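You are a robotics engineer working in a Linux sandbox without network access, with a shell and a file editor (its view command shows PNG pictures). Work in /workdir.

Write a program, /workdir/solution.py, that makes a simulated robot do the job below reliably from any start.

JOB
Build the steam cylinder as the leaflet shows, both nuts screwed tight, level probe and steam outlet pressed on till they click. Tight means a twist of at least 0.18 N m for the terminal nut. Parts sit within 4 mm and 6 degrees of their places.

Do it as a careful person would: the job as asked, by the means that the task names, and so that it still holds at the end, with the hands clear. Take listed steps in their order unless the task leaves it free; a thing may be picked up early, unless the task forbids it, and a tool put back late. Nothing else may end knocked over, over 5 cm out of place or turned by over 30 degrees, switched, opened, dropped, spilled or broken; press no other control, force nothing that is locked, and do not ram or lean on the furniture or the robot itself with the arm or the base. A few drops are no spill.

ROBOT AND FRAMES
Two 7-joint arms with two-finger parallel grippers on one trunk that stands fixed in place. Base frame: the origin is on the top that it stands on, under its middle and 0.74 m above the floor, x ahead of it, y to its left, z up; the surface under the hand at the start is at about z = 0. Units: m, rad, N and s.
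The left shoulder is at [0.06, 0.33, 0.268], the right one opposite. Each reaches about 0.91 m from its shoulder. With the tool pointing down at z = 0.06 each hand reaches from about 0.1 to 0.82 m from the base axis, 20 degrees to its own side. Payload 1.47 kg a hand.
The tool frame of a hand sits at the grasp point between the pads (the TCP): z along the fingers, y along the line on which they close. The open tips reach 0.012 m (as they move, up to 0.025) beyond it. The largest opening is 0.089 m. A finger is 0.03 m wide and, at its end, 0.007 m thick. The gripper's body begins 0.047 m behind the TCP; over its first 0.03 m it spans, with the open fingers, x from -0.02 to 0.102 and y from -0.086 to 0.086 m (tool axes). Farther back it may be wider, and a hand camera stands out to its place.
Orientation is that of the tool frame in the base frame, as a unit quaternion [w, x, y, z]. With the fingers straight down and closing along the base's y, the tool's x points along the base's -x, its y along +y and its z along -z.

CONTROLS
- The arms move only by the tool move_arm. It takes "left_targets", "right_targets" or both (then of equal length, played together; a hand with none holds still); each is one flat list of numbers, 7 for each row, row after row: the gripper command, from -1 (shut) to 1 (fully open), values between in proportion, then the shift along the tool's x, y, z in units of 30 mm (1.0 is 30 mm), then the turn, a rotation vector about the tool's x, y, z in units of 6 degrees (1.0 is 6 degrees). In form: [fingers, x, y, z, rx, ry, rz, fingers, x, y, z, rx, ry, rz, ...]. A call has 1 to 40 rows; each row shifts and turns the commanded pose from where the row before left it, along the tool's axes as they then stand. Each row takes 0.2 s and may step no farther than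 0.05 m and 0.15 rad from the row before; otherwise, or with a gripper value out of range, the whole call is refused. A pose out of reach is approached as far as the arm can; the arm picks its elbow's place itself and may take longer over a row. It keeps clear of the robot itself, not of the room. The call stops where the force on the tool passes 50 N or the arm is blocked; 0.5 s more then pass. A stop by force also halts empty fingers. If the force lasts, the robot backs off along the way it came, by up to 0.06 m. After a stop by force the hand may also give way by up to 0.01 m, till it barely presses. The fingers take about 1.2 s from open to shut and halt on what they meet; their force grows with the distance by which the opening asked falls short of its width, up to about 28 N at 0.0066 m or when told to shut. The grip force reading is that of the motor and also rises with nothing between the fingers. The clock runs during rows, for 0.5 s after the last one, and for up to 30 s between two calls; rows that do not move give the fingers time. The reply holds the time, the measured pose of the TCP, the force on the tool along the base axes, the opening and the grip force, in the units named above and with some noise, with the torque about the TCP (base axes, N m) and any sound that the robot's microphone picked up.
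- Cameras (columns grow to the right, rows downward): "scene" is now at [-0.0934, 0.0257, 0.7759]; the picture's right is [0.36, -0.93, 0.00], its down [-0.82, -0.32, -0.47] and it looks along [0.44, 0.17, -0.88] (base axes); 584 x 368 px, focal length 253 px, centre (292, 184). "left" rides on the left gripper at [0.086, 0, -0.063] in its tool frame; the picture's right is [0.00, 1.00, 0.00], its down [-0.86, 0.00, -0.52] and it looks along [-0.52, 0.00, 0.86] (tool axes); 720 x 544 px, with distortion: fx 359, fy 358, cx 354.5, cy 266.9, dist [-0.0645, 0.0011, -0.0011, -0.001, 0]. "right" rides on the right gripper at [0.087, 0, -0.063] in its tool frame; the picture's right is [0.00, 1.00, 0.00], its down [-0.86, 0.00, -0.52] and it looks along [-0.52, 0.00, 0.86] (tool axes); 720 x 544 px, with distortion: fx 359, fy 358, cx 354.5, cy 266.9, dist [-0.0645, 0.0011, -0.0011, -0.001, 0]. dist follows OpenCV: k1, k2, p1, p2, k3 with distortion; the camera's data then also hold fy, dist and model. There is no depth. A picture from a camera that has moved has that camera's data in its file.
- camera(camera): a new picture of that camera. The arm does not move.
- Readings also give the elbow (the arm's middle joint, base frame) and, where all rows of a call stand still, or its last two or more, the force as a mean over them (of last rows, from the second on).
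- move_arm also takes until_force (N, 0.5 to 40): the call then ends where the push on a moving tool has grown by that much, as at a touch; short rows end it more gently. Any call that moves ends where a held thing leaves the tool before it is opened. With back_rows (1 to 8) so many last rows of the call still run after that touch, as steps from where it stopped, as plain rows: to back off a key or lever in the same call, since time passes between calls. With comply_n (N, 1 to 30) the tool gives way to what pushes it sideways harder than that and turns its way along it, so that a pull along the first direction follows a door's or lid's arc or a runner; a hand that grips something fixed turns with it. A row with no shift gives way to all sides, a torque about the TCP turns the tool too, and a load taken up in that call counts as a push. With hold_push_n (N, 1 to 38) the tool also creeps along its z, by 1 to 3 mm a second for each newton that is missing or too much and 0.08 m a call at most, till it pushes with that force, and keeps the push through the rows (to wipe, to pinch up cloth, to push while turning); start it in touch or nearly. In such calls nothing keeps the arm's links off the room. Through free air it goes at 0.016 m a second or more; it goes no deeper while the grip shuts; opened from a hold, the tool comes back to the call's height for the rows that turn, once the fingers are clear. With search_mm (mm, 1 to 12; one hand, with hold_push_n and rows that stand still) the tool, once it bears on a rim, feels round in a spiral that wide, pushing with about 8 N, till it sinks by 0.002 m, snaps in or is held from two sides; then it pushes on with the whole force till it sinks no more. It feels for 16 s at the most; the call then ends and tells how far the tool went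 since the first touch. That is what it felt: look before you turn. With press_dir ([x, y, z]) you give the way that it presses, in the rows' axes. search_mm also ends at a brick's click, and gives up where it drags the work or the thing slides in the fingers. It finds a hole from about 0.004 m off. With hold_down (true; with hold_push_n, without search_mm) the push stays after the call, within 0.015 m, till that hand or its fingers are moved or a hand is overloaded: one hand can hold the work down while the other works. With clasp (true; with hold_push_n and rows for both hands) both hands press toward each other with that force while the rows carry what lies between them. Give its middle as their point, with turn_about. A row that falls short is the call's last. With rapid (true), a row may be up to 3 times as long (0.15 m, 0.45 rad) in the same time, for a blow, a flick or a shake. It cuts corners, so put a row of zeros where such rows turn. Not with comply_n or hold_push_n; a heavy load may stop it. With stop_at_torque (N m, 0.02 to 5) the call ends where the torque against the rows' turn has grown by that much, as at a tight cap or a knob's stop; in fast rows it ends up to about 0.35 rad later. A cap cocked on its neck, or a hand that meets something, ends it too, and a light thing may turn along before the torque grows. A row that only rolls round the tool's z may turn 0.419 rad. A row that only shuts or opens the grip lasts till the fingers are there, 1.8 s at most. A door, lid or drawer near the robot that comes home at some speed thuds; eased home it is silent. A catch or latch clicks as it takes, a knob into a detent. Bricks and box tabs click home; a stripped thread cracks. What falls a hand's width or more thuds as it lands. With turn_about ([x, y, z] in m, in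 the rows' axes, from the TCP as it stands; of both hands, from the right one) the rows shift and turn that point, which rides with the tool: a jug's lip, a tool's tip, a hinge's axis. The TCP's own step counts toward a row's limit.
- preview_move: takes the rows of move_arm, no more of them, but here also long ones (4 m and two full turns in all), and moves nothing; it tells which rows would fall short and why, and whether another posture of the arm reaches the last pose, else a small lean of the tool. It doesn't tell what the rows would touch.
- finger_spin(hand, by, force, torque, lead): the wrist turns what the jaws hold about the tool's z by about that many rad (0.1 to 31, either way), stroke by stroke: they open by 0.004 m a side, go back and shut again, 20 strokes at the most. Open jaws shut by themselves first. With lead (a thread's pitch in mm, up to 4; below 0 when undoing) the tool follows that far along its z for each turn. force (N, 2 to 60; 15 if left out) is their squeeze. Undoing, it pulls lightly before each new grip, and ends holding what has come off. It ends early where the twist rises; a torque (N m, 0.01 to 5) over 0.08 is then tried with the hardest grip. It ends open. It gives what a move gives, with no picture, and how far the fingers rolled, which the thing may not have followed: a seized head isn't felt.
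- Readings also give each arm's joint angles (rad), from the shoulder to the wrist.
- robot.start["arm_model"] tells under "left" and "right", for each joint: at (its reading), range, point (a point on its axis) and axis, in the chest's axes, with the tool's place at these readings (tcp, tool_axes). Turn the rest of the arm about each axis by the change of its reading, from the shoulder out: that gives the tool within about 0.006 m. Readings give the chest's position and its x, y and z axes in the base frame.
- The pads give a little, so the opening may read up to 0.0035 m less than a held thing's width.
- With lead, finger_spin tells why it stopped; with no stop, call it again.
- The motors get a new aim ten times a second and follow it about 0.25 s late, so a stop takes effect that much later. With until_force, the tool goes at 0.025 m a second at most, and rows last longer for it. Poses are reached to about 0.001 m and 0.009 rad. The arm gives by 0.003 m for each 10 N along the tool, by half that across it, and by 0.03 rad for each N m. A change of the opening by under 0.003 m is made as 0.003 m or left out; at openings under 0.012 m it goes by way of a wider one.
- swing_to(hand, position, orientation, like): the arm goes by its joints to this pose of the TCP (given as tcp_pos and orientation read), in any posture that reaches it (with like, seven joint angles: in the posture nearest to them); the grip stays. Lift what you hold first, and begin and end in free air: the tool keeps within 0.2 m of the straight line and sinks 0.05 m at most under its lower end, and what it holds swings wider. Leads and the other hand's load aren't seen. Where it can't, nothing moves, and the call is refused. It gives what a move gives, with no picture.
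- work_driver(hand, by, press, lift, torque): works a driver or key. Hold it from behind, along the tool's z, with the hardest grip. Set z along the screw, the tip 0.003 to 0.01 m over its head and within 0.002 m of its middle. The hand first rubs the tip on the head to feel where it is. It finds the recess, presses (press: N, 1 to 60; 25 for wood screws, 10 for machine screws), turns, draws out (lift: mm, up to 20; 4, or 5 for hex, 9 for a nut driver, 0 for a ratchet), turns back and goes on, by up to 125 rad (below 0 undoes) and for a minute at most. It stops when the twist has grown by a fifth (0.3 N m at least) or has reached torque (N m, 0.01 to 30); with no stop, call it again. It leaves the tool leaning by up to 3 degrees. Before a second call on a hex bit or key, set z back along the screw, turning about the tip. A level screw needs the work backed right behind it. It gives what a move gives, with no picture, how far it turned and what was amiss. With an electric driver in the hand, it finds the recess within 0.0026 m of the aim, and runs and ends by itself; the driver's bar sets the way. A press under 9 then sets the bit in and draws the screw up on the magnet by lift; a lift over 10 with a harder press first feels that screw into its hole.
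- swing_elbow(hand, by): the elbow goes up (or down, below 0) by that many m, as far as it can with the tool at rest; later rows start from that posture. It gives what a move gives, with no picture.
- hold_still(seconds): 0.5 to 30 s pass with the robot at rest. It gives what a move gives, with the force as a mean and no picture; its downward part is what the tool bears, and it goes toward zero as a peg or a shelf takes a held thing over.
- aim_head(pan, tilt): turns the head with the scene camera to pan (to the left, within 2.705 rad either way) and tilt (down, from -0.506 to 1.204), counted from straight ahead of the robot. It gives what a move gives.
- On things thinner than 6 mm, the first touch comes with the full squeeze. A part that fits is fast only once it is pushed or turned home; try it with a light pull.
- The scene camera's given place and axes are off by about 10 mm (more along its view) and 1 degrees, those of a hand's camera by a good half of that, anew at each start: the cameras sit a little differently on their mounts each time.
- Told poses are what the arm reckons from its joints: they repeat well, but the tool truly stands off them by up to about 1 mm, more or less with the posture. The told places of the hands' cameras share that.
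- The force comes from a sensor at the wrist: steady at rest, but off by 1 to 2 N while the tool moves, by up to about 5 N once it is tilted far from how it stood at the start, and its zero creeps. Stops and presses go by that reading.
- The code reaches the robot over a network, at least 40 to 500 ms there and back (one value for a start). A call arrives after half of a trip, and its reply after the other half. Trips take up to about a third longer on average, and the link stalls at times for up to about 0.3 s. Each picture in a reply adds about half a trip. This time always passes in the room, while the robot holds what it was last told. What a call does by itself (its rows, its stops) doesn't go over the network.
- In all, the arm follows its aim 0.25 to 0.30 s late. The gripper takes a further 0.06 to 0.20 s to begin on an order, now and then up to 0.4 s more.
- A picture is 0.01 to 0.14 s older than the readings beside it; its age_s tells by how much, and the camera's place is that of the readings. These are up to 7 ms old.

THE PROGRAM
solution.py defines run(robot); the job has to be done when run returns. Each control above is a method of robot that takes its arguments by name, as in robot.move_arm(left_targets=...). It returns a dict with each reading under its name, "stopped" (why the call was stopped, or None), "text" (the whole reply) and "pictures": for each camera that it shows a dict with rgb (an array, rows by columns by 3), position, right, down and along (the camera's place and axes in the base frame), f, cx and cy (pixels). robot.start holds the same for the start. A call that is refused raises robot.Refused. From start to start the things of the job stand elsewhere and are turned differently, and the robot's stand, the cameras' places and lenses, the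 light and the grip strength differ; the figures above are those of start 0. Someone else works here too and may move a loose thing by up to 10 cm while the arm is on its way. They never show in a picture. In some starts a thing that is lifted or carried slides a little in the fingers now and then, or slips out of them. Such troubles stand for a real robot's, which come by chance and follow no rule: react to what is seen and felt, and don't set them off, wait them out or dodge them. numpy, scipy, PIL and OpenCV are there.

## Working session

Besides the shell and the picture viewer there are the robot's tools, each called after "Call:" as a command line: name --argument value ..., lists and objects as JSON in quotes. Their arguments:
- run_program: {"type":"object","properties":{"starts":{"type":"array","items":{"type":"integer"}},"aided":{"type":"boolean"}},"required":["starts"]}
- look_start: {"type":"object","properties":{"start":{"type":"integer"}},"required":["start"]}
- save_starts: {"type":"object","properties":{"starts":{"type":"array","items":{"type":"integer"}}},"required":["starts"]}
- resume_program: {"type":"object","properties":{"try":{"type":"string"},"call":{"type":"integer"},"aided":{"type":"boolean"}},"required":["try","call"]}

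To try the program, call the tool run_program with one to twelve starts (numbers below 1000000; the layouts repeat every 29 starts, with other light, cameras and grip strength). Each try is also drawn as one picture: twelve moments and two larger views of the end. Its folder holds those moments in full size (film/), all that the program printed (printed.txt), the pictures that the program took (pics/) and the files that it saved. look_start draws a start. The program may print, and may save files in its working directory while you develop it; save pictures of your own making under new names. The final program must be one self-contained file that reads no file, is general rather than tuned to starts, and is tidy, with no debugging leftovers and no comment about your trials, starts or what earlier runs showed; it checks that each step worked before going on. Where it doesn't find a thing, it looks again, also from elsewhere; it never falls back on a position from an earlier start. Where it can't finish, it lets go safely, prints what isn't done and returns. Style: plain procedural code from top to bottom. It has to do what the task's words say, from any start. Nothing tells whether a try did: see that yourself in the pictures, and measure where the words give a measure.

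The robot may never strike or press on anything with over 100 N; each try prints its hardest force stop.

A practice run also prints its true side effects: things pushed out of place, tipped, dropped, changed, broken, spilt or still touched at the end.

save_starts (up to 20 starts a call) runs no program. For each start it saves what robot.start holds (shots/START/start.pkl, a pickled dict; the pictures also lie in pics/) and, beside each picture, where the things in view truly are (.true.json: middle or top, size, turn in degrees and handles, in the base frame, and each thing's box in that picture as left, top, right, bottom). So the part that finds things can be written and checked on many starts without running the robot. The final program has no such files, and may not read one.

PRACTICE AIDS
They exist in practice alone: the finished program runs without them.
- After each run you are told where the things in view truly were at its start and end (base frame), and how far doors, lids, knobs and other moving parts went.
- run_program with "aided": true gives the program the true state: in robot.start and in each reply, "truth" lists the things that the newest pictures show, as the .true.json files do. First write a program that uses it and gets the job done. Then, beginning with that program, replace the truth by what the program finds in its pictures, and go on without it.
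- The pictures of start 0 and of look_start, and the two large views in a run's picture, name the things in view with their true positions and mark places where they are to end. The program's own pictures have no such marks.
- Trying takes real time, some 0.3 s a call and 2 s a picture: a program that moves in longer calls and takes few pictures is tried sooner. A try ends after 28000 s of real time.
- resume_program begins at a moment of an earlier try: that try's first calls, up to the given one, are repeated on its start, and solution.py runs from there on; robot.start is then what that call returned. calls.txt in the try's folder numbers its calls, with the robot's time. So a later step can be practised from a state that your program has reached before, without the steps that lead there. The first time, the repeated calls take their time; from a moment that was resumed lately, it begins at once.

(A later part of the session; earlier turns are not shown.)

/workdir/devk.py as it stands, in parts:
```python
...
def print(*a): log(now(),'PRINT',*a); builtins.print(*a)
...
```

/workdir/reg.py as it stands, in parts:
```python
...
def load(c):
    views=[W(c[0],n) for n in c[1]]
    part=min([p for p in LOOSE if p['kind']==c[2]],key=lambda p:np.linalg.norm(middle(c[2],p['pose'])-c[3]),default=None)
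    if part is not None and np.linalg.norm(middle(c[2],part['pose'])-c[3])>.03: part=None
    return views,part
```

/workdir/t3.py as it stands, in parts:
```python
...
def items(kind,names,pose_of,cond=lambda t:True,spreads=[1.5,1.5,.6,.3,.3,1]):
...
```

```bash
cd /workdir && cat src/i_handle.py src/j_build.py
```

```text
# ---------------------------------------------------------------- handling a part

def come_down_on(part, grasp):
    """Brings the open fingers round the part, after a last look. False if the arm cannot get there."""
    hand, kind = grasp["hand"], part["kind"]
    if not approach(hand, shift(z=0.045) @ grasp["tool"], grasp["opening"]) or not reachable(hand, grasp["tool"]):
        FAILED.append((hand, grasp["tool"]))
        return False
    score, pose = follow([look(hand)], SOLIDS[kind], part["pose"], 0.005, (1.5, 1.5, 0.01, 0.01, 0.01, 0.01), bodies(part))
    if score < 0.6 * PLAUSIBLE:
        raise Trouble("the %s is no longer where it was" % kind)
    grasp["tool"] = pose @ inverse(part["pose"]) @ grasp["tool"]
    creep(hand, shift(z=-0.0007) @ grasp["tool"], 4, 0.004)
    if AIM[hand][2, 3] > grasp["tool"][2, 3] + 0.003:
        FAILED.append((hand, grasp["tool"]))
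        raise Trouble("the fingers met something on their way to the %s" % kind)
    return True


def pick(part, grasp):
    """Takes the part. False if the arm cannot get there."""
    hand = grasp["hand"]
    if not come_down_on(part, grasp):
        return False
    jaws(hand, 0)
    if not has_hold(hand, grasp):
        jaws(hand, grasp["opening"])
        FAILED.append((hand, grasp["tool"]))
        raise Trouble("the fingers missed the %s" % part["kind"])
    across, _, along = apply(inverse(tool_pose(hand)), grasp["tool"][:3, 3])
    HELD[hand] = dict(grasp, planned=grasp["grip"], grip=shift(across, 0, along) @ grasp["grip"])
    LOOSE[:] = [other for other in LOOSE if other is not part]
    return True


def pick_by_plan(part, options):
    """Takes the part by the first of these plans that works out. Gives the hand and the goal."""
    return next(((grasp["hand"], goal) for grasp, goal in islice(options, 15) if pick(part, grasp)), (None, None))


def measure_grip(view, grasp):
    """How the part sits in the fingers; it may have slid down. An electrode, seen edge on, does not show that."""
    if grasp["kind"] == "electrode":
        return grasp["grip"]
    solids, others = SOLIDS[grasp["kind"]], bodies()
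    pad = view["tool"] @ grasp["pad"]
    level_pad = pad @ about_y(lean_of(pad))
    fits = []
    for slide in np.arange(0, 0.016, 0.003):
        _, pose = scan([view], solids, shift(z=-slide) @ view["tool"] @ grasp["planned"], 0.0015, others, level_pad[:3, 1:3].T)
        score, pose = refine([view], solids, pose, (0.002, 0.4, 1, 0.3, 0.002, 1.5), others, level_pad)
        fits.append((score - 4 * slide, pose))
    score, pose = best(fits)
    return inverse(view["tool"]) @ pose if score > PLAUSIBLE else grasp["planned"]


def present(hand, goal, height):
    """Brings the held part this high above the goal. Gives the view from there and the tool's pose at the goal."""
    grasp = HELD[hand]
    for tool in islice(placements(dict(grasp, grip=grasp["planned"]), goal, obstacles()), 8):
        if approach(hand, shift(z=height) @ tool, 0) and reachable(hand, tool):
            view = look(hand)
            grasp["grip"] = measure_grip(view, grasp)
            return view, tool @ grasp["planned"] @ inverse(grasp["grip"])
    raise Trouble("the %s cannot be brought to its place in this grip" % grasp["kind"])


def release(hand):
    jaws(hand, HELD.pop(hand)["width"] + 0.007)
    rise(hand)


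def lay_down(hand, spot):
    """Lays the held part on the board. Gives it as a loose part."""
    _, tool = present(hand, spot, 0.03)
    glide(hand, shift(z=0.015) @ tool)
    fingers_free = raised(shift(z=-0.002) @ tool, hand_shape(HELD[hand]["width"])["points"], BOARD_TOP + GROUND_GAP)
    creep(hand, fingers_free, 3, 0.002)
    part = {"kind": HELD[hand]["kind"], "pose": spot["pose"]}
    LOOSE.insert(0, part)
    release(hand)
    return part


def make_room(part, seat):
    """Looks closely at a part that is in the way of gripping this one, and lays it aside. True if the way is then free."""
    for other in sorted(LOOSE, key=lambda other: np.linalg.norm(middle(**other) - middle(**part)))[1:3]:
        if any(plans(part, seat, obstacles(part, other))) and inspect(other):
            kind, room = other["kind"], obstacles(other)
            spots = [spot for part_tilt in STAGES.get(kind, (0,)) for spot in free_spots(kind, part_tilt, room)
                     if np.linalg.norm(middle(kind, spot["pose"]) - middle(**part)) > 0.14]
            hand, spot = pick_by_plan(other, transfers(kind, other["pose"], spots, room, (ROOMY, TIGHT)))
            if hand:
                lay_down(hand, spot)
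                break
    return any(plans(part, seat, obstacles(part)))


def let_go():
    """Puts back whatever is still between the fingers, and lifts the hands clear."""
    for hand, grasp in list(HELD.items()):
        with suppress(Trouble):
            grasp["width"] = jaws(hand, 0)
            if grasp["width"] > 0.002 and approach(hand, shift(z=0.06) @ grasp["tool"], 0):
                creep(hand, shift(z=-0.002) @ grasp["tool"], 4, 0.003)
        release(hand)
    for hand in HANDS:
        lift_clear(hand)


# ---------------------------------------------------------------- the steps of the leaflet

def place_of(step):
    """The part's pose in the cylinder's frame."""
    return shift(*np.array(step[1:4]) / 1000) @ about_z(step[4])


def seat_of(step):
    """The goal at which the part is let go."""
    lean = 36 if step[0] in ("electrode", "probe", "outlet") else 8
    return goal_at(step[0], SCENE["shell"] @ shift(z=LET_GO.get(step[0], 0)) @ place_of(step), -lean, lean)


def gates(step):
    """Where the part's bottom has to be when it meets each of its guides, in the base frame."""
    reach = 0.06 if step[0] in ("bar", "lid") else 0.01
    for name in GUIDES[step[0]]:
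        guides = [solid for solid in BUILT if solid["name"] == name
                  and np.linalg.norm((solid["centre"] - place_of(step)[:3, 3])[:2]) < reach]
        yield apply(SCENE["shell"], [*np.mean([solid["centre"][:2] for solid in guides], axis=0), top_of(guides[0])])


def sink(hand, gate, level):
    """Lowers the tool from a gate's level to this one, feeling for the way in where the part catches. True if it gets in."""
    def gets_below(height):
        creep(hand, shift(z=min(0, level - 0.002 - AIM[hand][2, 3])) @ AIM[hand], 7, 0.003)
        return tool_pose(hand)[2, 3] < height

    start, inside = AIM[hand], max(gate - 0.0075, level + 0.003)
    if HELD[hand]["kind"] != "electrode":
        if gets_below(level + 0.0025):
            return True
        move(hand, AIM[hand], hold_push_n=8, search_mm=4, press_dir=(AIM[hand][:3, :3].T @ -UP).tolist())
        return gets_below(inside)
    # An electrode would turn in the fingers if it were dragged, so it is lifted between tries.
    for x, y in ((0, 0.002), (0, -0.002), (0.002, 0), (-0.002, 0), (0, 0)):
        if gets_below(inside):
            return True
        move(hand, shift(z=start[2, 3] - AIM[hand][2, 3]) @ AIM[hand], 0.005)
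        move(hand, shift(x, y) @ start)
    return False


def thread_in(hand, gate_tools, seated_tool):
    """Lowers the held part past each of its guides in turn. True if it reaches its seat."""
    creep(hand, shift(z=0.005) @ gate_tools[0], 4)
    settle(hand, gate_tools[0], HELD[hand]["grip"][:3, 3])
    for above, below in zip(gate_tools, gate_tools[1:]):
        if not (sink(hand, above[2, 3], below[2, 3] + 0.006) and creep(hand, shift(*(below - above)[:2, 3]) @ AIM[hand], 10)):
            return False
    return sink(hand, gate_tools[-1][2, 3], seated_tool[2, 3])


def insert(hand, step):
    """Lowers the held part into its seat and lets it go."""
    for _ in range(3):
        seat, before = seat_of(step), SCENE["shell"]
        view, tool = present(hand, seat, next(gates(step))[2] - seat["pose"][2, 3] + HOVER.get(step[0], 0.022))
        grip = HELD[hand]["grip"]
        review_cylinder([view], [(SOLIDS[step[0]], view["tool"] @ grip)])
        tool = SCENE["shell"] @ inverse(before) @ tool
        if thread_in(hand, [shift(*(gate - (tool @ grip)[:3, 3])) @ tool for gate in gates(step)], tool):
            release(hand)
            return
        glide(hand, shift(z=view["tool"][2, 3] - AIM[hand][2, 3]) @ AIM[hand], 15)
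    raise Trouble("the %s does not go into its place" % step[0])


def find_seated(step):
    """Looks for the step's part in its place, home or not. Gives its pose, or None."""
    kind, home = step[0], SCENE["shell"] @ place_of(step)
    views, others = close_views(np.r_[home[:2, 3], 0.19]), bodies()
    if not views:
        return None
    fits = [follow(views, SOLIDS[kind], shift(z=height) @ home, 0.005, (1.5, 1.5, 1.5, 2, 2, 2), others)
            for height in np.arange(0, LET_GO.get(kind, 0) + 0.002, 0.003)]
    score, pose = best(by_colour(views, kind, fit, others) for fit in fits)
    others = [(SOLIDS[kind], pose)] if score > SURE else []
    review_cylinder(views, others)
    review_pins(views, others)
    return pose if score > SURE else None


def is_home(step, pose):
    """Whether no point of the part stands much above its place."""
    points = part_shape(step[0])["points"]
    return pose is not None and (apply(pose, points) - apply(place_of(step), points))[:, 2].max() < 0.0045


def note_built(step, pose):
    """Adds the part to the cylinder. Its pins stand where they were measured, until the lid holds them."""
    for pin in BUILT:
        if step[0] == "lid" and pin["name"] in PINS:
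            pin.update(centre=np.r_[np.round(pin["centre"][:2] / 0.05) * 0.05, pin["centre"][2]], held=True)
    for solid in SOLIDS[step[0]]:
        built = dict(placed(solid, place_of(step)), edges=solid["round"])
        if solid["name"] in PINS:
            built["centre"][:2] = apply(inverse(SCENE["shell"]) @ pose, solid["centre"])[:2]
        BUILT.append(built)


def tighten(pose):
    """Runs the nut down its stud until it takes the torque."""
    nut, room = {"kind": "nut", "pose": shift(*pose[:3, 3])}, obstacles()
    grip_point = pose[:3, 3] + (finger_reach(NUT_WIDTH) + 0.001) * UP
    options = [(hand, hand_pose(grip_point, outward_heading(hand, pose[:3, 3]) + roll - 180)) for hand in HANDS for roll in (75, 105)]
    for hand, tool in sorted(options, key=lambda option: strain(*option)):
        grasp = {"hand": hand, "tool": tool, "opening": NUT_WIDTH + 0.014}
        if in_reach(hand, tool, riding(hand), room) and come_down_on(nut, grasp):
            break
    else:
        FAILED.clear()
        raise Trouble("no hand can turn the nut")
    start, turned = AIM[hand], 0
    for _ in range(5):
        reply = call("finger_spin", hand=hand, by=15, force=15, torque=TIGHT_TORQUE, lead=1000 * PITCH)
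        AIM[hand], OPENING[hand] = tool_pose(hand), reading(hand, "gripper_width")
        turned += reply["fingers rolled"]
        if reply["stopped"]:
            break
        move(hand, shift(z=-min(turned * PITCH / (2 * np.pi), LET_GO["nut"])) @ start)
    jaws(hand, grasp["opening"])
    lift_clear(hand)
    if "torque" not in (reply["stopped"] or ""):
        raise Trouble("the nut did not get tight")


def press_home(kind, pose):
    """Presses on the part's top with the shut fingers until it clicks."""
    room, top = obstacles(), apply(pose, UP * max(map(top_of, SOLIDS[kind])))
    options = [(hand, hand_pose(top + finger_reach(0) * UP, yaw)) for hand in HANDS for yaw in range(0, 360, 45)]
    for hand, tool in sorted(options, key=lambda option: strain(*option)):
        if in_reach(hand, tool, riding(hand), room) and approach(hand, shift(z=0.03) @ tool, 0):
            break
    else:
        raise Trouble("no hand can press the %s" % kind)
    glide(hand, shift(z=0.008) @ tool)
    settle(hand, tool)
    free, force = np.array(reading(hand, "wrist_force")), np.zeros(3)
    creep(hand, shift(z=-0.04) @ AIM[hand], 4, 0.002)
    for _ in range(40):
        stopped = move(hand, shift(*(0.00015 * force[:2]), -0.0025) @ AIM[hand], stop_at_torque=5)["stopped"]
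        force = reading(hand, "wrist_force") - free
        if CLICKS or stopped or force[2] > 46:
            break
    move(hand, shift(z=0.02) @ tool_pose(hand), 0.005)
    lift_clear(hand)
    if not CLICKS:
        raise Trouble("the %s did not click" % kind)


def in_cylinder(part):
    return np.linalg.norm((part["pose"] - SCENE["shell"])[:2, 3]) < 0.08


def bring_to_seat(step):
    """Takes a part of the step's kind to its seat, laying it down on the way where it needs another grip."""
    kind = step[0]
    part = min((part for part in LOOSE if part["kind"] == kind), key=lambda part: (not in_cylinder(part), tilt(part["pose"])), default=None)
    for _ in range(6):
        if part is None or not (in_cylinder(part) or inspect(part)):
            raise Trouble("the %s was not found" % kind)
        seat = seat_of(step)
        hand, goal = pick_by_plan(part, plans(part, seat, obstacles(part)))
        if goal is seat:
            insert(hand, step)
            return
        if hand:
            part = lay_down(hand, goal)
        elif not make_room(part, seat):
            break
    FAILED.clear()
    raise Trouble("no way was found to grip the %s" % kind)


def do_step(index, after_trouble):
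    """Does one step of the leaflet. After trouble, it first finds out how things now stand."""
    step, kind, pose = STEPS[index], STEPS[index][0], None
    if after_trouble:
        let_go()
        pose = find_seated(step)
        take_stock([later[0] for later in STEPS[index + (pose is not None):]])
        if pose is not None and kind not in ("nut", "probe", "outlet") and not is_home(step, pose):
            LOOSE.append({"kind": kind, "pose": pose})
            pose = None
    if pose is None:
        CLICKS.clear()
        bring_to_seat(step)
        pose = find_seated(step)
    if pose is not None and kind == "nut":
        tighten(pose)
        pose = find_seated(step)
    if pose is not None and kind in ("probe", "outlet") and not (CLICKS and is_home(step, pose)):
        CLICKS.clear()
        press_home(kind, pose)
        pose = find_seated(step)
    if not is_home(step, pose):
        raise Trouble("the %s does not sit in its place" % kind)
    note_built(step, pose)
    FAILED.clear()


def run(robot):
    connect(robot)
    done, setbacks = 0, 0
    try:
        take_stock([step[0] for step in STEPS], get_bearings())
        while done < len(STEPS):
            try:
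                do_step(done, setbacks > 0)
                done, setbacks = done + 1, 0
            except Trouble as trouble:
                setbacks += 1
                if setbacks > 7:
                    raise
                print("Trying again:", trouble)
    except Trouble as trouble:
        print("Stopped:", trouble)
        with suppress(Trouble):
            let_go()
    for hand in HANDS:
        with suppress(Trouble):
            park(hand)
    print("Not done: " + ", ".join(step[0] for step in STEPS[done:]) if STEPS[done:] else "The steam cylinder is built.")
```

```bash
cd /workdir && cat src/c_solids.py src/d_kit.py; cat t50.py; cat t44.py; cat devk.py
```

```text
# ---------------------------------------------------------------- solids

def tube(radius, bottom, top, hole=0, x=0, y=0, edges=True, name=None):
    """An upright tube, given in mm. Without edges it only hides and blocks."""
    return {"round": True, "edges": edges, "name": name, "centre": np.array([x, y, (bottom + top) / 2]) / 1000,
            "size": np.array([radius, radius, (top - bottom) / 2]) / 1000, "hole": hole / 1000}


def box(x0, x1, y0, y1, z0, z1, edges=True, name=None):
    """A box, given in mm."""
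    low, high = np.array([x0, y0, z0]) / 1000, np.array([x1, y1, z1]) / 1000
    return {"round": False, "edges": edges, "name": name, "centre": (low + high) / 2, "size": abs(high - low) / 2}


def placed(solid, pose):
    """The solid moved to a pose that is upright and turned by a multiple of a right angle."""
    return dict(solid, centre=apply(pose, solid["centre"]), size=abs(pose[:3, :3]).round() @ solid["size"])


def top_of(solid):
    return solid["centre"][2] + solid["size"][2]


def distance_to(solid, points):
    """Distance of points from a solid; below zero inside it."""
    local = points - solid["centre"]
    if solid["round"]:
        radial = np.hypot(local[:, 0], local[:, 1])
        side = radial - solid["size"][0]
        if solid["hole"]:
            side = np.maximum(side, solid["hole"] - radial)
        beyond = np.array([side, abs(local[:, 2]) - solid["size"][2]]).T
    else:
        beyond = abs(local) - solid["size"]
    return np.linalg.norm(np.maximum(beyond, 0), axis=1) + np.minimum(beyond.max(axis=1), 0)


def hidden_by(solid, points, eye):
    """Which of the points the solid hides from the eye."""
    local, ray = points - solid["centre"], eye - points + 1e-9
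    size = solid["size"] - 0.00015
    near, far = (-size - local) / ray, (size - local) / ray
    first, last = np.maximum(np.minimum(near, far).max(axis=1), 0), np.minimum(np.maximum(near, far).min(axis=1), 1)
    if not solid["round"] or not (first < last).any():
        return first < last
    square = (ray[:, :2] ** 2).sum(axis=1)
    middle = -(local[:, :2] * ray[:, :2]).sum(axis=1) / square
    miss = (local[:, :2] ** 2).sum(axis=1) / square - middle ** 2
    outer = np.sqrt(np.maximum(size[0] ** 2 / square - miss, 0))
    inner = np.sqrt(np.maximum((solid["hole"] + 0.00015) ** 2 / square - miss, 0)) * (solid["hole"] > 0)
    first, last = np.maximum(first, middle - outer), np.minimum(last, middle + outer)
    return (first < last) & ((first < middle - inner) | (last > middle + inner))


def edges_of(solid, spacing, eye=None):
    """Points along a solid's edges and their directions, with a tube's outline as seen from eye."""
    size, curves = solid["size"], []

    def line(middle, axis):
        count = int(np.clip(2 * size[axis] / spacing, 1, 60))
        direction = np.tile(np.eye(3)[axis], (count, 1))
        curves.append((middle + direction * size[axis] * ((2 * np.arange(count) + 1) / count - 1)[:, None], direction))

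    if solid["round"]:
        for radius in filter(None, (size[0], solid["hole"])):
            angle = np.linspace(0, 2 * np.pi, int(np.clip(6.3 * radius / spacing, 8, 100)), endpoint=False)
            spoke = np.c_[np.cos(angle), np.sin(angle), 0 * angle]
            along = np.c_[-spoke[:, 1], spoke[:, 0], 0 * angle]
            curves += [(radius * spoke + side * size[2] * UP, along) for side in (-1, 1)]
        if eye is None:
            angles = np.linspace(0, 2 * np.pi, int(np.clip(6.3 * size[0] / spacing, 4, 40)), endpoint=False)
        else:
            towards = eye - solid["centre"]
            spread = np.arccos(min(1, size[0] / max(np.hypot(*towards[:2]), 1e-9)))
            angles = np.radians(heading(towards)) + np.array([-spread, spread] if spread else [])
        for angle in angles:
            line(size[0] * np.array([np.cos(angle), np.sin(angle), 0]), 2)
    else:
        for axis in range(3):
            for signs in ((0, -1, -1), (0, -1, 1), (0, 1, -1), (0, 1, 1)):
                line(size * np.roll(signs, axis), axis)
    points, directions = map(np.vstack, zip(*curves))
    return points + solid["centre"], directions


def finger_reach(opening):
    """How far the fingertips stand beyond the TCP; they move on an arc."""
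    return np.sqrt(0.055 ** 2 - (opening / 2 - 0.009) ** 2) - 0.03004


def fingers(opening, closing_to=None):
    """Both fingers in the tool's frame; with closing_to, the room that they sweep."""
    narrow = opening if closing_to is None else closing_to
    inner, outer, tip = 500 * narrow, 500 * opening, 1000 * finger_reach(narrow)
    solids = []
    for side in (-1, 1):
        solids += [box(-15, 15, side * inner, side * (outer + 7), tip - 10, tip),
                   box(-15, 15, side * inner, side * (outer + 13), tip - 44, tip - 10),
                   box(-15, 15, side * (inner + 2), side * (outer + 26), tip - 56, tip - 44),
                   box(-15, 15, side * (inner + 2), side * (outer + 47), -92, tip - 56)]
    return solids


HAND_BODY = [box(-25, 25, -53, 53, -80, -44), box(-37, 37, -53, 53, -150, -80), box(-54, -30, -16, 16, -120, -78),
             box(66, 104, -16, 16, -98, -53), box(30, 66, -8, 8, -125, -78), tube(54, -178, -150), tube(42, -290, -178)]


# ---------------------------------------------------------------- the kit

BOARD_TOP, LID_TOP = 0.012, 0.148
ON_CYLINDER = 0.125  # a part with its middle above this lies on the cylinder

# Where the board's holders bear parts; these places are searched first.
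HOLDERS = {"electrode": ((0.075, -0.162, 0.11), (0.075, -0.227, 0.11)),
           "washer": ((-0.035, -0.16, 0.024), (-0.035, -0.22, 0.024))}

# Solids in mm. The board and the shell count z from the table, each part from its own bottom.
SOLIDS = {
    "board": [box(-170, 170, -420, 420, 0, 12), tube(11, 12, 48, x=-35, y=-290)]
    + [box(33, 117, y - 9.5, y + 9.5, 12, 50) for y in (-162, -227)]
    + [box(-164, -6, y - 5, y + 5, 12, 22) for y in (165, 215)]
    + [box(-146, -114, y - 4, y + 4, 12, 22) for y in (-30, 30)]
    + [tube(7, 12, 21, x=-35, y=y) for y in (-160, -220)]
    + [box(-80, 80, -80, 80, 12, 20, edges=False)],
    "shell": [tube(80.7, 133, 149, hole=76.1, name="rim"), tube(76.4, 131, 137.4, hole=68),
              tube(18.9, 24, 43.2, hole=15.7, name="socket"),
              box(-34.5, 34.5, 44.1, 56, 24, 53.5, name="slot"), box(-34.5, 34.5, -56, -44.1, 24, 53.5, name="slot"),
              tube(74, 12, 132, hole=67.5, edges=False), tube(68, 12, 24, edges=False)],
    "strainer": [tube(15.1, 2.5, 85.5), tube(6.4, 85.5, 107, name="peg"), tube(13, 0, 2.5, edges=False)],
    "electrode": [tube(6.65, 78.5, 117.2, name="collar"), tube(2.85, 117.2, 159.4, name="stud"), box(-1.1, 1.1, -30, 30, 0, 86.4)],
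    "bar": [box(-13, 13, -63, 63, 0, 10)] + [tube(9.4, 9.9, 10, y=y) for y in (-50, 0, 50)],
    "gasket": [tube(75.5, 0, 4.9, hole=68.8)],
    "lid": [tube(75.6, 0, 5.6), tube(12, 5.6, 24, hole=8.8, name="boss"), tube(8.9, 5.6, 13.7, hole=4.8, x=-48, name="boss")]
    + [tube(10.8, 5.6, 19.6, hole=3.4, y=y) for y in (-50, 50)],
    "washer": [tube(12, 0, 4.7, hole=3.7)],
    "nut": [tube(12.8, 4, 14, hole=3.1), tube(7.4, 0, 4, hole=3.9)],
    "probe": [tube(8, 34.5, 55.8), tube(2.4, 0.3, 34.5)],
    "outlet": [tube(16.9, 15, 18.5, hole=8.5), tube(16.7, 0, 15, hole=13.2), tube(11.4, 18.5, 45.8, hole=8.5)],
}

SYMMETRY = {"bar": 180, "electrode": 180, "lid": 360}  # the other parts are round

# Colours against the shell's white, as ranges of log(red / green), log(blue / green) and log(green).
COLOURS = {
    "strainer": [((-2.0, -0.22), (-2.0, -0.15), (-3.0, 0.3))],
    "plate": [((-0.1, 0.1), (-0.08, 0.2), (-2.8, 0.0))],
    "bar": [((0.35, 0.75), (-2.0, -0.33), (-1.3, 0.1))],
    "gasket": [((0.55, 2.0), (-0.45, 0.1), (-2.2, -0.3))],
    "lid": [((-0.07, 0.07), (-0.07, 0.07), (-0.36, 0.6))],
    "washer": [((-0.1, 0.12), (-0.08, 0.2), (-2.8, -0.55))],
    "nut": [((0.05, 0.42), (-1.5, -0.5), (-2.0, 0.6)), ((-0.1, 0.42), (-1.5, -0.15), (0.1, 1.0))],
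    "probe": [((0.05, 0.42), (-5.0, -0.75), (-1.6, 0.5))],
    "outlet": [((-0.4, -0.04), (0.03, 0.4), (-3.0, -0.4))],
}

# Inner and outer radius of the patch of colour that a part makes from above.
PATCHES = {"strainer": (0, 0.018), "plate": (0, 0.035), "bar": (0, 0.05), "gasket": (0.066, 0.078), "lid": (0, 0.072),
           "washer": (0, 0.012), "nut": (0, 0.012), "probe": (0, 0.01), "outlet": (0, 0.018)}
SPANS = {"strainer": 0.03, "electrode": 0.065, "bar": 0.02}  # how far the part's middle can be from the patch's

# How a part can lie, as tilt and the step in which to try headings; then the tilts it takes across an edge.
RESTS = {
    "strainer": (((0, 360), (90, 6)), ()),
    "electrode": (((94, 5),), ()),
    "bar": (((0, 5),), ()),
    "gasket": (((0, 360),), ()),
    "lid": (((0, 6),), ()),
    "washer": (((0, 360), (90, 15)), ()),
    "nut": (((0, 360), (180, 360), (90, 20)), ((62, 20), (118, 20), (25, 30), (155, 30))),
    "probe": (((90, 10),), ((77, 10), (103, 10))),
    "outlet": (((101, 12), (0, 360), (180, 360)), ((77, 12), (125, 12))),
}


# The leaflet's order: each part with the place of its bottom in the cylinder's frame, in mm, and its turn.
STEPS = [("strainer", 0, 0, 24, 0), ("electrode", 0, 50, 24, 90), ("electrode", 0, -50, 24, 90), ("bar", 0, 0, 112, 0),
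         ("gasket", 0, 0, 137, 0), ("lid", 0, 0, 142, 0), ("washer", 0, 50, 162, 0), ("washer", 0, -50, 162, 0),
         ("nut", 0, 50, 167, 0), ("nut", 0, -50, 167, 0), ("probe", -48, 0, 122, 0), ("outlet", 0, 0, 150, 0)]

# How high above its place a part is let go.
LET_GO = {"gasket": 0.0115, "nut": 0.006, "probe": 0.023, "outlet": 0.001}

# How high above its first guide a part is held for a last look, where it can slide far in the fingers.
HOVER = {"electrode": 0.036}

# What a part has to find on its way down, from the top.
GUIDES = {"strainer": ("socket",), "electrode": ("slot",), "bar": ("stud", "collar", "peg"), "gasket": ("rim",),
          "lid": ("stud", "rim"), "washer": ("stud",), "nut": ("stud",), "probe": ("boss",), "outlet": ("boss",)}

PINS = ("stud", "collar", "peg")  # these may lean

NUT_WIDTH, PITCH, TIGHT_TORQUE = 0.0256, 0.001, 0.25
from t44 import *
import re
P=hand_shape(0.04)['points']
def dist(h,g):
    p=apply(g,P); o=ROBOT['arms'][other_hand(h)]['point'][0]
    d=np.linalg.norm(p[:,:2]-o[:2],axis=1)
    return [d[(p[:,2]>a)&(p[:,2]<b)].min(initial=1)*1000 for a,b in ((0,.17),(.17,.35),(.35,.6))]
seen=set(); bad=[]
for f in glob.glob('runs/02[2-9]*/log.txt'):
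    for l in open(f):
        m=re.search(r'(PREVIEW|NOSWING) (\w+) \[([^\]]*)\] y(\S+) l(\S+)(.*)',l)
        if m and (m.group(1)=='NOSWING' or 'other arm' in l):
            h=m.group(2); g=hand_pose(np.array(eval(m.group(3)))/1000,float(m.group(4)),float(m.group(5)))
            key=(m.group(1),h,tuple(np.round(g[:3,3]/.01)),round(float(m.group(4))%360/10))
            if key in seen or posture(h,g) is None or min(dist(h,g))>200: continue
            seen.add(key); bad.append((min(dist(h,g)),m.group(1),h,m.group(3),m.group(4),m.group(5),np.round(dist(h,g)),re.findall(r'row \d+(?=:)|another|no clear',l)))
for b in sorted(bad,key=lambda b:b[0]): print(*b[1:])
ok=[]
for f in glob.glob('runs/02[2-9]*/calls.log'):
    for l in open(f):
        m=re.search(r'(move_|swing) ([lr]) .*p \[([^\]]*)\] y(\S+) l(\S+)',l)
        if m and 'out of reach' not in l:
            h={'l':'left','r':'right'}[m.group(2)]; p=np.array(eval(m.group(3)))/1000
            if np.linalg.norm(p[:2]-ROBOT['arms'][other_hand(h)]['point'][0][:2])>.27: continue
            g=hand_pose(p,float(m.group(4)),float(m.group(5))); key=('ok',h,tuple(np.round(g[:3,3]/.02)),round(float(m.group(4))%360/10))
            if key in seen: continue
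            seen.add(key); ok.append((min(dist(h,g)),h,m.group(1),m.group(3),m.group(4),m.group(5),np.round(dist(h,g))))
print('OK')
for b in sorted(ok,key=lambda b:b[0])[:22]: print(*b[1:])
# share of random resting poses without a plan
from off import *
st=pickle.load(open('shots/0/start.pkl','rb')); ROBOT.update(now=dict(st)); ROBOT['arms']={h:arm_model(st['arm_model'][h]) for h in HANDS}
def setup(i,d='runs/026_start133'):
    m,w,sc,b,lo,_,_=pickle.load(open('%s/state%02d.pkl'%(d,i),'rb')); MOUNT.update(m); WHITE.update(w); SCENE.update(sc); BUILT[:]=b; LOOSE[:]=lo
def samples(i,t,zone,n,seed=0):
    rng=np.random.default_rng(seed); k=STEPS[i][0]; c=0
    while c<n:
        setup(i); LOOSE[:]=[p for p in LOOSE if p['kind']!=k]
        if zone=='lid': r,lev=.07*rng.random()**.5,.1476
        elif zone=='near': r,lev=rng.uniform(.08,.13),.012
        a=rng.uniform(0,6.283); pt=apply(SCENE['shell'],[r*np.cos(a),r*np.sin(a),0]) if zone!='board' else apply(SCENE['board'],[rng.uniform(-.15,.15),rng.uniform(-.38,.3),0])
        pose=resting(k,pt,.012 if zone=='board' else lev,t,rng.uniform(0,360))
        room=[shape(*b) for b in bodies()]
        if is_clear(part_shape(k),shift(z=.002)@pose,room,.0005):
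            c+=1; part={'kind':k,'pose':pose}; LOOSE.append(part); yield part
if __name__=='__main__':
  for i,t,zone in eval(sys.argv[1]):
    o=[];t0=time.time();n=12
    for part in samples(i,t,zone,n):
        p=next(plans(part,seat_of(STEPS[i]),obstacles(part)),None)
        if p is not None and len(sys.argv)>2: print("   ",mm(part["pose"]),p[0]["hand"],"lean %.0f"%lean_of(p[0]["tool"]),mm(p[0]["pad"]),"%.1f"%(1000*(finger_reach(p[0]["width"])-p[0]["pad"][2,3])),mm(p[1]["pose"]))
        if p is None: o.append((apply(inverse(SCENE['shell']),middle(part['kind'],part['pose']))[:2]*1000).round().astype(int).tolist())
    print(STEPS[i][0],t,zone,'%d/%d'%(len(o),n),o,'%.0f s'%(time.time()-t0),flush=True)
# dev logging wrapped round the solution's functions
import pickle, builtins, time, traceback
def log(*a): builtins.print(*a,file=open('log.txt','a'))
def r1(v,k=1000): return np.round(np.array(v)*k,1).tolist()
def now(): return '%6.1f %4.0f #%d'%(ROBOT['now']['time_s'],time.process_time(),NCALL[0])
PRESS=[]; NCALL=[0]; TRUTH={}; NPIC=[0]
HH={'strainer':108,'electrode':160,'bar':10,'gasket':5,'lid':24,'washer':5,'nut':14,'probe':56,'outlet':46}
def compare(kind,pose):
    c=apply(pose,[0,0,HH[kind]/2000]); ts=[t for t in TRUTH.get('last',[]) if kind in t['name']]
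    o='%s %s t%.1f h%.0f'%(kind,r1(c),tilt(pose),heading(pose[:3,2] if 20<tilt(pose)<160 else pose[:3,0]))
    if not ts: return o
    t=min(ts,key=lambda t:np.linalg.norm(c-t['centre']))
    return o+' ERR %s true t%d y%d'%(r1(c-t['centre']),t['tilt'],t['yaw'])
def wrap(name,after=None,before=None):
    f=globals()[name]
    def g(*a,**k):
        if before: before(*a,**k)
        r=f(*a,**k)
        if after: after(r,*a,**k)
        return r
    globals()[name]=g
def a_call(r,control,**k):
    NCALL[0]+=1
    if r.get('truth') and r.get('pictures'): TRUTH['last']=r['truth']
    h=k.get('hand') or k.get('camera') or ('left' if 'left_targets' in k else 'right')
    t=[l for l in r['text'].split('\n') if l.strip() and not l.startswith(('left_','right_','chest','head','time_s','left joints','right joints'))]
    t=' | '.join(t).replace('the force on the tool changed by as much as was asked; the commanded pose now lies on the row\'s line, as far along as the tool got','TOUCH')
    if control=='camera': builtins.print(now(),'camera',h,file=open('calls.log','a')); return
    line=(now(),control[:5],h[0],{a:b for a,b in k.items() if a in('until_force','hold_push_n','search_mm')} or '','p',r1(r[h+'_tcp_pos']),'y%.0f l%.0f'%(heading(tool_pose(h)[:3,1])-90,lean_of(tool_pose(h))),'q',np.round(np.degrees(r[h+'_joint angles'])).astype(int).tolist(),'F',r[h+'_wrist_force'],'w',r[h+'_gripper_width'],t[:300])
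    builtins.print(*line,file=open('calls.log','a'))
    if 'stop_at_torque' in k: PRESS[:]=PRESS[-1:]+[r[h+'_wrist_force']]; t+=' before %s'%PRESS[0]; line+=(PRESS[0],)
    if 'left the tool' in t and PICKT[1]: log(now(),'  DROP',PICKT[1]['kind'],'%.1f s after pick at'%(r['time_s']-PICKT[0]),r1(PICKT[1]['tool'][:3,3]),'now',r1(r[h+'_tcp_pos']),control,'thud' in t); return
    if 'hold_push_n' in k or 'heard' in t or control=='finger_spin' or (r['stopped'] and 'TOUCH' not in t): log('   ',*line)
wrap('call',a_call)
def a_look(v,hand):
    v['n']=NPIC[0]=NPIC[0]+1
    if SAVE: pickle.dump(dict(pic=v['lens'],hand=hand,tool=v['tool'],w=v['opening'],truth=TRUTH.get('last'),state=(MOUNT,WHITE,SCENE,BUILT,LOOSE,HELD)),open('v%03d.pkl'%v['n'],'wb'))
wrap('look',a_look)
def vs(views): return 'v'+','.join(str(v['n']) for v in views)
wrap('calibrate',lambda r,h,a,b:log(now(),'cal',h,'%.2f'%r,r1(SCENE['shell'][:3,3]),'%.1f'%heading(SCENE['shell'][:3,0]),r1(MOUNT[h][:3,3])))
wrap('take_stock',lambda r,k,v=None:log(now(),'stock',len(LOOSE),'of',len(k),' '.join('%s%s t%.0f'%(p['kind'][0],np.round(middle(p['kind'],p['pose'])[:2]*1000).astype(int).tolist(),tilt(p['pose'])) for p in LOOSE)))
LEAD=[0]
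leads0=leads
def leads(v,k,c):
    for i,(s,p) in enumerate(leads0(v,k,c)):
        if s<SURE or i>=c: log(now(),'  lead',i,vs(v),'%.2f'%s,compare(k,p))
        yield s,p
wrap('identify',lambda r,v,k,*a:len(a)<3 or log(now(),'  identify',vs(v),'%.2f'%r[0],compare(k,r[1]) if r[1] is not None else None))
def kind_of(solids): return next((k for k in HH if SOLIDS[k] is solids),None)
INSEAT=[0]
wrap('find_seated',lambda r,s:(INSEAT.__setitem__(0,0),log(now(),'  seated',SEAT[-1][0] if SEAT else None,'%.2f'%max([0]+[x[1] for x in SEAT]),None if r is None else 'dz %.1f '%((r-place_of(s))[2,3]*1000)+compare(s[0],r))),lambda s:(INSEAT.__setitem__(0,1),SEAT.clear()))
SEAT=[]
wrap('by_colour',lambda r,v,*a:INSEAT[0] and SEAT.append((vs(v),r[0])))
wrap('follow',lambda r,v,s,p,*a:kind_of(s) and not INSEAT[0] and log(now(),'  follow',vs(v),'%.2f'%r[0],'d',r1(middle(kind_of(s),r[1])-middle(kind_of(s),p)),compare(kind_of(s),r[1])))
wrap('come_down_on',lambda r,p,g:r or log(now(),'  UNREACHABLE'),lambda p,g:log(now(),'  grasp',g['hand'],'y%.0f l%.0f'%(heading(g['tool'][:3,1])-90,lean_of(g['tool'])),r1(g['tool'][:3,3]),'w',g.get('width'),'open %.4f'%g['opening'],'pad',r1(g['pad'][:3,3]) if 'pad' in g else ''))
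BEST=[]
wrap('refine',lambda r,*a:BEST.append(round(r[0],2)))
def a_grip(r,v,g):
    d=inverse(g['pad'])@r@inverse(g['planned'])@g['pad']
    log(now(),'  grip',vs([v]),max(BEST+[0]),'d',r1(d[:3,3]),r1(turn_vector(d),57.3),'w',v['opening'],compare(g['kind'],v['tool']@r),'PRIOR',compare(g['kind'],v['tool']@g['grip']).split('ERR')[-1].split('true')[0])
wrap('measure_grip',a_grip,lambda *a:BEST.clear())
wrap('review_cylinder',lambda r,v,o:log(now(),'  review',vs(v),r1(SCENE['shell'][:3,3]),'%.1f'%heading(SCENE['shell'][:3,0]),' '.join(s['name'][0]+str(r1(s['centre'][:2])) for s in BUILT if s['name'] in PINS and not s.get('held')),[t['centre'] for t in TRUTH.get('last',[]) if 'shell' in t['name']]))
wrap('sink',lambda r,h,g,l:log(now(),'  sink',r,'dz %.1f'%((tool_pose(h)[2,3]-l)*1000),'F',reading(h,'wrist_force')))
wrap('lay_down',None,lambda h,s:log(now(),'  lay down at',r1(s['pose'][:3,3]),'t%.0f'%tilt(s['pose'])))
def b_step(i,again):
    step=STEPS[i]
    pickle.dump((MOUNT,WHITE,SCENE,BUILT,LOOSE,AIM,OPENING),open('state%02d.pkl'%STEPS.index(step),'wb')); log(now(),'STEP',STEPS.index(step),step[0])
wrap('do_step',None,b_step)
def reachable(hand, goal):
    t=ROBOT["robot"].preview_move(**rows_to(hand, goal, 0.04))["text"]
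    if "every row is in reach" not in t: log(now(),'  PREVIEW',hand,r1(goal[:3,3]),'y%.0f l%.0f'%(heading(goal[:3,1])-90,lean_of(goal)),t[:300].replace('\n',' '))
    return "every row is in reach" in t
wrap('swing',lambda r,h,g:r or log(now(),'  NOSWING',h,r1(g[:3,3]),'y%.0f l%.0f'%(heading(g[:3,1])-90,lean_of(g))))
PICKT=[0,None]
wrap('pick',lambda r,p,g:PICKT.__setitem__(slice(0,2),[ROBOT['now']['time_s'],g]))
def print(*a): log(now(),'PRINT',*a); builtins.print(*a)
run0=run
def run(robot):
    try: run0(robot)
    except Exception: log(traceback.format_exc()); builtins.print('CRASH')
```

```bash
cd /workdir && python3 t50.py 2>&1 | tail -60; python3 -c "
import pickle,numpy as np
np.set_printoptions(precision=3,suppress=True)
st=pickle.load(open('shots/0/start.pkl','rb'))
for h in ('left','right'):
    for k,v in st['arm_model'][h].items(): print(h,k,np.array(v))
"; grep -n "PREVIEW\|NOSWING\|PRINT" runs/029_start186/log.txt | head -12
```

```text
PREVIEW right 118.6, 130.5, 120.7 -45 -20 [177. 133. 240.] ['row 1', 'another']
PREVIEW left 150.5, -160.6, 124.8 -135 0 [159. 136. 150.] ['row 1', 'another']
PREVIEW left 150.5, -160.6, 204.8 -135 0 [1000.  136.  138.] ['row 2', 'no clear']
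NOSWING left 160.4, -151.3, 285.0 -225 0 [1000.  137.  137.] []
NOSWING left 160.4, -151.3, 255.0 -225 0 [1000.  137.  146.] []
NOSWING left 160.4, -151.3, 230.0 -225 0 [1000.  137.  146.] []
NOSWING left 160.4, -151.3, 285.0 -45 0 [1000.  137.  137.] []
NOSWING left 160.4, -151.3, 255.0 -45 0 [1000.  137.  146.] []
NOSWING left 160.4, -151.3, 230.0 -45 0 [1000.  137.  146.] []
PREVIEW left 161.1, -150.9, 285.0 -225 0 [1000.  137.  137.] ['row 2', 'no clear']
PREVIEW left 150.5, -160.6, 124.8 -90 0 [150. 137. 150.] ['row 2', 'another']
PREVIEW left 150.5, -160.6, 204.8 -90 0 [1000.  137.  138.] ['row 2', 'no clear']
PREVIEW left 139.5, -101.8, 285.8 89 0 [1000.  139.  139.] ['row 2', 'another']
PREVIEW left 139.5, -101.8, 285.0 89 0 [1000.  139.  139.] ['row 2', 'another']
PREVIEW left 160.4, -151.3, 127.9 -180 0 [141. 141. 163.] ['row 2', 'another']
PREVIEW left 160.4, -151.3, 127.9 0 0 [141. 141. 163.] ['row 2', 'another']
PREVIEW left 160.4, -151.3, 207.9 0 0 [1000.  141.  141.] ['row 2', 'no clear']
NOSWING left 171.6, -151.2, 285.0 -225 0 [1000.  142.  142.] []
PREVIEW left 171.6, -151.2, 285.0 -225 0 [1000.  142.  142.] ['row 2', 'no clear']
NOSWING left 140.2, -102.7, 285.0 45 0 [1000.  144.  144.] []
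PREVIEW left 133.0, -127.5, 136.6 0 0 [148. 147. 173.] ['row 1', 'another']
NOSWING left 133.0, -127.5, 285.0 -225 0 [1000.  149.  149.] []
NOSWING left 133.0, -127.5, 255.0 -225 0 [1000.  149.  152.] []
PREVIEW left 133.0, -127.5, 285.0 -225 0 [1000.  149.  149.] ['row 3', 'no clear']
PREVIEW left 133.0, -127.5, 255.0 -225 0 [1000.  149.  152.] ['row 3', 'no clear']
PREVIEW right 226.3, 177.7, 147.0 0 0 [187. 150. 183.] ['row 5', 'another']
PREVIEW left 172.3, -140.0, 139.6 -225 0 [172. 152. 179.] ['row 1', 'another']
NOSWING left 214.6, -178.9, 283.3 -228 -68 [1000.  153.  180.] []
PREVIEW right 223.1, 178.9, 227.0 -90 0 [1000.  154.  158.] ['row 3', 'another']
PREVIEW right 223.5, 179.9, 243.3 -90 0 [1000.  154.  158.] ['row 3', 'another']
NOSWING right 224.6, 178.3, 285.0 -90 0 [1000.  156.  156.] []
NOSWING right 225.2, 179.4, 285.0 -90 0 [1000.  156.  156.] []
PREVIEW right 225.5, 180.0, 242.5 -90 0 [1000.  156.  159.] ['row 3', 'another']
PREVIEW right 164.6, 90.3, 285.8 -52 -0 [1000.  157.  157.] ['row 3', 'another']
NOSWING left 160.4, -110.3, 288.6 90 -20 [1000.  212.  164.] []
PREVIEW left 140.2, -102.7, 285.0 -180 0 [1000.  173.  173.] ['row 2', 'another']
PREVIEW left 128.7, -42.8, 285.8 89 0 [1000.  190.  190.] ['row 3', 'another']
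OK
left swing 185.5, -272.7, 285.0 -177 -0 [1000.  103.   82.]
left swing 207.6, -243.3, 288.1 45 -20 [1000.  145.   91.]
left swing 220.7, -273.2, 288.5 -0 -20 [1000.  142.   92.]
left swing 181.8, -273.2, 233.7 4 -45 [1000.   96.  100.]
left swing 174.4, -273.3, 233.8 -176 25 [1000.   98.  119.]
left move_ 149.2, -160.8, 71.7 90 0 [ 98. 131. 149.]
left move_ 149.6, -160.5, 25.8 90 0 [  99.  138. 1000.]
left move_ 149.8, -160.0, 55.7 90 0 [  99.  132. 1000.]
left swing 152.3, -160.7, 285.0 90 -0 [1000.  100.  100.]
right swing 211.4, 282.6, 284.7 -180 0 [1000.  126.  102.]
left move_ 224.7, -283.1, 42.2 87 0 [ 103.  110. 1000.]
left move_ 225.4, -283.4, 87.9 87 0 [104. 104. 130.]
left move_ 225.6, -283.4, 132.3 87 -0 [104. 104. 130.]
left swing 225.6, -282.6, 287.9 87 0 [1000.  104.  104.]
right move_ 178.9, 148.7, 37.8 -52 -0 [ 112.  163. 1000.]
right move_ 179.6, 149.1, 68.0 -52 -0 [112. 150. 175.]
right move_ 179.6, 148.0, 83.2 -52 0 [113. 113. 176.]
left swing 252.4, -238.1, 284.4 53 -0 [1000.  118.  118.]
left move_ 252.8, -238.6, 86.1 53 -0 [119. 119. 171.]
left move_ 253.1, -238.3, 101.2 53 -0 [119. 119. 172.]
left move_ 253.3, -237.5, 40.3 53 -0 [ 119.  160. 1000.]
left swing 172.1, -150.8, 285.0 -270 -0 [1000.  122.  122.]
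left at [ 1.196 -0.662 -0.499  2.168 -0.299  1.576 -2.352]
left range [[-3.054  3.054]
 [-2.025  2.059]
 [-3.054  3.054]
 [-0.052  3.159]
 [-3.054  3.054]
 [-1.658  3.107]
 [-3.054  3.054]]
left point [[ 0.06   0.33   0.   ]
 [ 0.06   0.33   0.   ]
 [-0.006  0.498  0.231]
 [ 0.031  0.473  0.26 ]
 [ 0.288  0.246  0.335]
 [ 0.288  0.246  0.335]
 [ 0.341  0.192  0.237]]
left axis [[ 0.     0.    -1.   ]
 [ 0.931  0.366  0.   ]
 [ 0.225 -0.572 -0.789]
 [ 0.679  0.672 -0.294]
 [-0.704  0.71  -0.003]
 [ 0.71   0.704  0.001]
 [ 0.001 -0.002  1.   ]]
left slides [False False False False False False False]
left tcp [0.341 0.192 0.087]
left tool_axes [[-1.     0.001  0.001]
 [ 0.001  1.     0.002]
 [-0.001  0.002 -1.   ]]
right at [ 0.958 -0.305 -0.28   1.872 -0.082  1.562 -2.453]
right range [[-3.054  3.054]
 [-2.025  2.059]
 [-3.054  3.054]
 [-0.052  3.159]
 [-3.054  3.054]
 [-1.658  3.107]
 [-3.054  3.054]]
right point [[ 0.06  -0.33   0.   ]
 [ 0.06  -0.33   0.   ]
 [ 0.009 -0.402  0.28 ]
 [ 0.049 -0.371  0.295]
 [ 0.318 -0.157  0.369]
 [ 0.318 -0.157  0.369]
 [ 0.376 -0.109  0.273]]
right axis [[ 0.     0.     1.   ]
 [-0.818  0.575  0.   ]
 [-0.173 -0.245  0.954]
 [-0.634  0.768  0.083]
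 [ 0.771  0.637 -0.007]
 [-0.637  0.771  0.001]
 [ 0.001  0.002 -1.   ]]
right slides [False False False False False False False]
right tcp [ 0.376 -0.108  0.123]
right tool_axes [[-1.    -0.002 -0.001]
 [-0.002  1.     0.002]
 [ 0.001  0.002 -1.   ]]
37: 335.9   37 #148   PREVIEW right [225.0, 180.2, 242.0] y-90 l0 right hand would fall short: row 3, 4, 5, 6, 7, 8, 9, 10, 11, 12, 13 (row 3: the arm would meet the other arm; short by 0.007 m and 0.122 rad; another posture of the arm reaches the last pose)
66: 518.0   46 #236 PRINT Trying again: the fingers met something on their way to the lid
119:1019.4   71 #401   PREVIEW left [151.1, -161.7, 124.5] y90 l0 left hand would fall short: row 1, 2, 3, 4, 5 (row 1: the arm would meet the other arm; short by 0.008 m and 0.0 rad; no clear posture reaches the last pose from here; it does with the tool turned by [-0.192, 0.192, 0.0] rad about the base axes)
120:1021.7   71 #402   PREVIEW left [151.1, -161.7, 124.5] y90 l0 left hand would fall short: row 1, 2, 3, 4, 5 (row 1: the arm would meet the other arm; short by 0.009 m and 0.0 rad; no clear posture reaches the last pose from here; it does with the tool turned by [-0.192, 0.192, 0.0] rad about the base axes)
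121:1023.2   71 #403   NOSWING left [151.1, -161.7, 285.0] y-225 l0
122:1025.3   71 #404   PREVIEW left [151.1, -161.7, 124.5] y-225 l0 left hand would fall short: row 5 (row 5: the arm would meet the other arm; short by 0.026 m and 0.0 rad; no clear posture reaches the last pose from here; it does with the tool turned by [-0.192, -0.192, 0.0] rad about the base axes)
123:1026.8   71 #405   PREVIEW left [151.1, -161.7, 124.5] y-225 l0 left hand would fall short: row 6 (row 6: the arm would meet the other arm; short by 0.012 m and 0.0 rad; no clear posture reaches the last pose from here; it does with the tool turned by [-0.192, -0.192, 0.0] rad about the base axes)
124:1026.8   71 #405   NOSWING left [151.1, -161.7, 285.0] y45 l0
125:1026.8   71 #405   NOSWING left [140.2, -102.7, 285.0] y45 l0
126:1030.2   71 #406   NOSWING left [151.1, -161.7, 285.0] y-180 l0
127:1034.2   72 #407   PREVIEW left [151.1, -161.7, 124.5] y-180 l0 left hand would fall short: row 3, 4, 5 (row 3: the arm would meet the other arm; short by 0.031 m and 0.0 rad; another posture of the arm reaches the last pose)
128:1038.2   72 #410   PREVIEW left [151.1, -161.7, 124.5] y0 l0 left hand would fall short: row 2, 3, 4, 5, 6, 7, 8, 9, 10, 11, 12, 13, 14, 15, 16, 17, 18, 19, 20, 21, 22, 23, 24, 25 (row 2: the arm would meet the other arm; short by 0.0 m and 0.122 rad; another posture of the arm reaches the last pose)
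```

```bash
cd /workdir && cat runs/029_start202/log.txt | tail -12; tail -12 runs/029_start202/calls.log; grep -h "PREVIEW" runs/02[6-9]*/log.txt | sed 's/.*l-\?[0-9]* //' | sed 's/[0-9.]\+/N/g' | sort | uniq -c | sort -rn | head
```

```text
  23.9    3 #16 cal left 0.64 [355.4, 180.4, 0.0] 0.0 [-2.7, -0.1, -4.6]
  56.8    5 #32 cal right 0.67 [356.1, 180.1, 0.0] -0.0 [-3.9, -0.5, 7.6]
  72.1   11 #38   identify v13,14 0.58 strainer [496.3, -104.1, 65.3] t0.0 h-0 ERR [1.3, -0.1, -0.7] true t0 y37
  72.1   24 #38   lead 1 v1,2,7,8 0.21 nut [271.1, -140.4, 18.9] t180.0 h-180 ERR [95.1, 9.6, 5.9] true t90 y89
  72.1   24 #38   lead 2 v1,2,7,8 0.20 nut [172.7, -149.9, 12.0] t156.5 h-148 ERR [-3.3, 0.1, -1.0] true t90 y89
  94.6   25 #41   PREVIEW left [172.0, -150.4, 130.2] y90 l0 left hand would fall short: row 2, 3, 4 (row 2: the arm would meet the other arm; short by 0.006 m and 0.0 rad; another posture of the arm reaches the last pose)
  95.8   25 #42   PREVIEW left [172.0, -150.4, 130.2] y90 l0 left hand would fall short: row 3, 4, 5 (row 3: the arm would meet the other arm; short by 0.006 m and 0.0 rad; another posture of the arm reaches the last pose)
  99.1   25 #44 PRINT Stopped: the left hand was stopped: out of reach
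 106.5   25 #46 PRINT Not done: strainer, electrode, electrode, bar, gasket, lid, washer, washer, nut, nut, probe, outlet
  68.4   10 #35 move_ r  p [496.8, -104.1, 175.9] y-135 l0 q [19, 8, 8, 117, -1, 56, -17] F [0.0, 0.1, 0.0] w 0.0887 
  68.4   10 #36 camera right
  72.1   10 #37 move_ r  p [496.8, -104.2, 175.6] y-225 l0 q [24, 7, 4, 117, 0, 56, 73] F [0.0, 0.0, -0.2] w 0.0887 
  72.1   10 #38 camera right
  88.2   24 #39 move_ r  p [495.9, -104.4, 285.6] y-225 l0 q [23, 2, 4, 105, 0, 73, 72] F [0.1, 0.4, -0.1] w 0.0887 
  91.2   24 #40 swing r  p [299.3, -520.0, 329.6] y-180 l-0 q [-37, -34, -1, 131, -1, 83, -38] F [0.2, 0.0, 0.0] w 0.0887 
  94.6   25 #41 swing l  p [172.1, -150.8, 285.0] y-270 l-0 q [63, 3, 14, 104, -1, 73, -12] F [0.2, 0.1, -0.1] w 0.0887 
  95.8   25 #42 swing l  p [158.1, -92.2, 284.6] y90 l0 q [75, -9, 2, 117, 0, 72, -13] F [0.1, 0.3, -0.3] w 0.0887 
  97.1   25 #43 swing l  p [145.1, -33.2, 284.9] y90 l-0 q [74, -21, 3, 128, 1, 72, -14] F [0.1, -0.1, 0.0] w 0.0887 
  99.1   25 #44 move_ l  p [165.0, -121.2, 169.3] y90 l0 q [73, 3, 4, 124, 0, 54, -13] F [0.0, 0.1, -0.2] w 0.0887 left hand out of reach, approached as far as the arm can: row 6 (row 6: the arm would meet the other arm; short by 0.022 m and 0.0 rad)
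 101.9   25 #45 move_ l  p [165.3, -120.4, 285.7] y90 l0 q [144, -7, -63, 111, -7, 73, -8] F [-0.1, -0.1, -0.1] w 0.0887 
 106.5   25 #46 swing l  p [300.1, 550.1, 330.1] y-180 l0 q [-44, -30, 1, 128, 1, 82, -43] F [0.1, 0.2, -0.1] w 0.0887 
     41 short: row N, N, N, N, N, N, N, N, N, N, N (row N: the arm would meet the other arm; short by N m and N rad; another posture of the arm reaches the last pose)
     24 short: row N, N, N, N, N (row N: the arm would meet the other arm; short by N m and N rad; another posture of the arm reaches the last pose)
     19 turned by [-N, -N, N] rad about the base axes)
     17 turned by [N, -N, N] rad about the base axes)
     15 short: row N, N, N (row N: the arm would meet the other arm; short by N m and N rad; another posture of the arm reaches the last pose)
     12 turned by [N, N, N] rad about the base axes)
     12 short: row N, N, N, N, N, N, N, N, N (row N: the arm would meet the other arm; short by N m and N rad; another posture of the arm reaches the last pose)
      9 short: row N, N, N, N (row N: the arm would meet the other arm; short by N m and N rad; another posture of the arm reaches the last pose)
      7 short: row N, N (row N: the arm would meet the other arm; short by N m and N rad; another posture of the arm reaches the last pose)
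      4 turned by [N, -N, -N] rad about the base axes)
```

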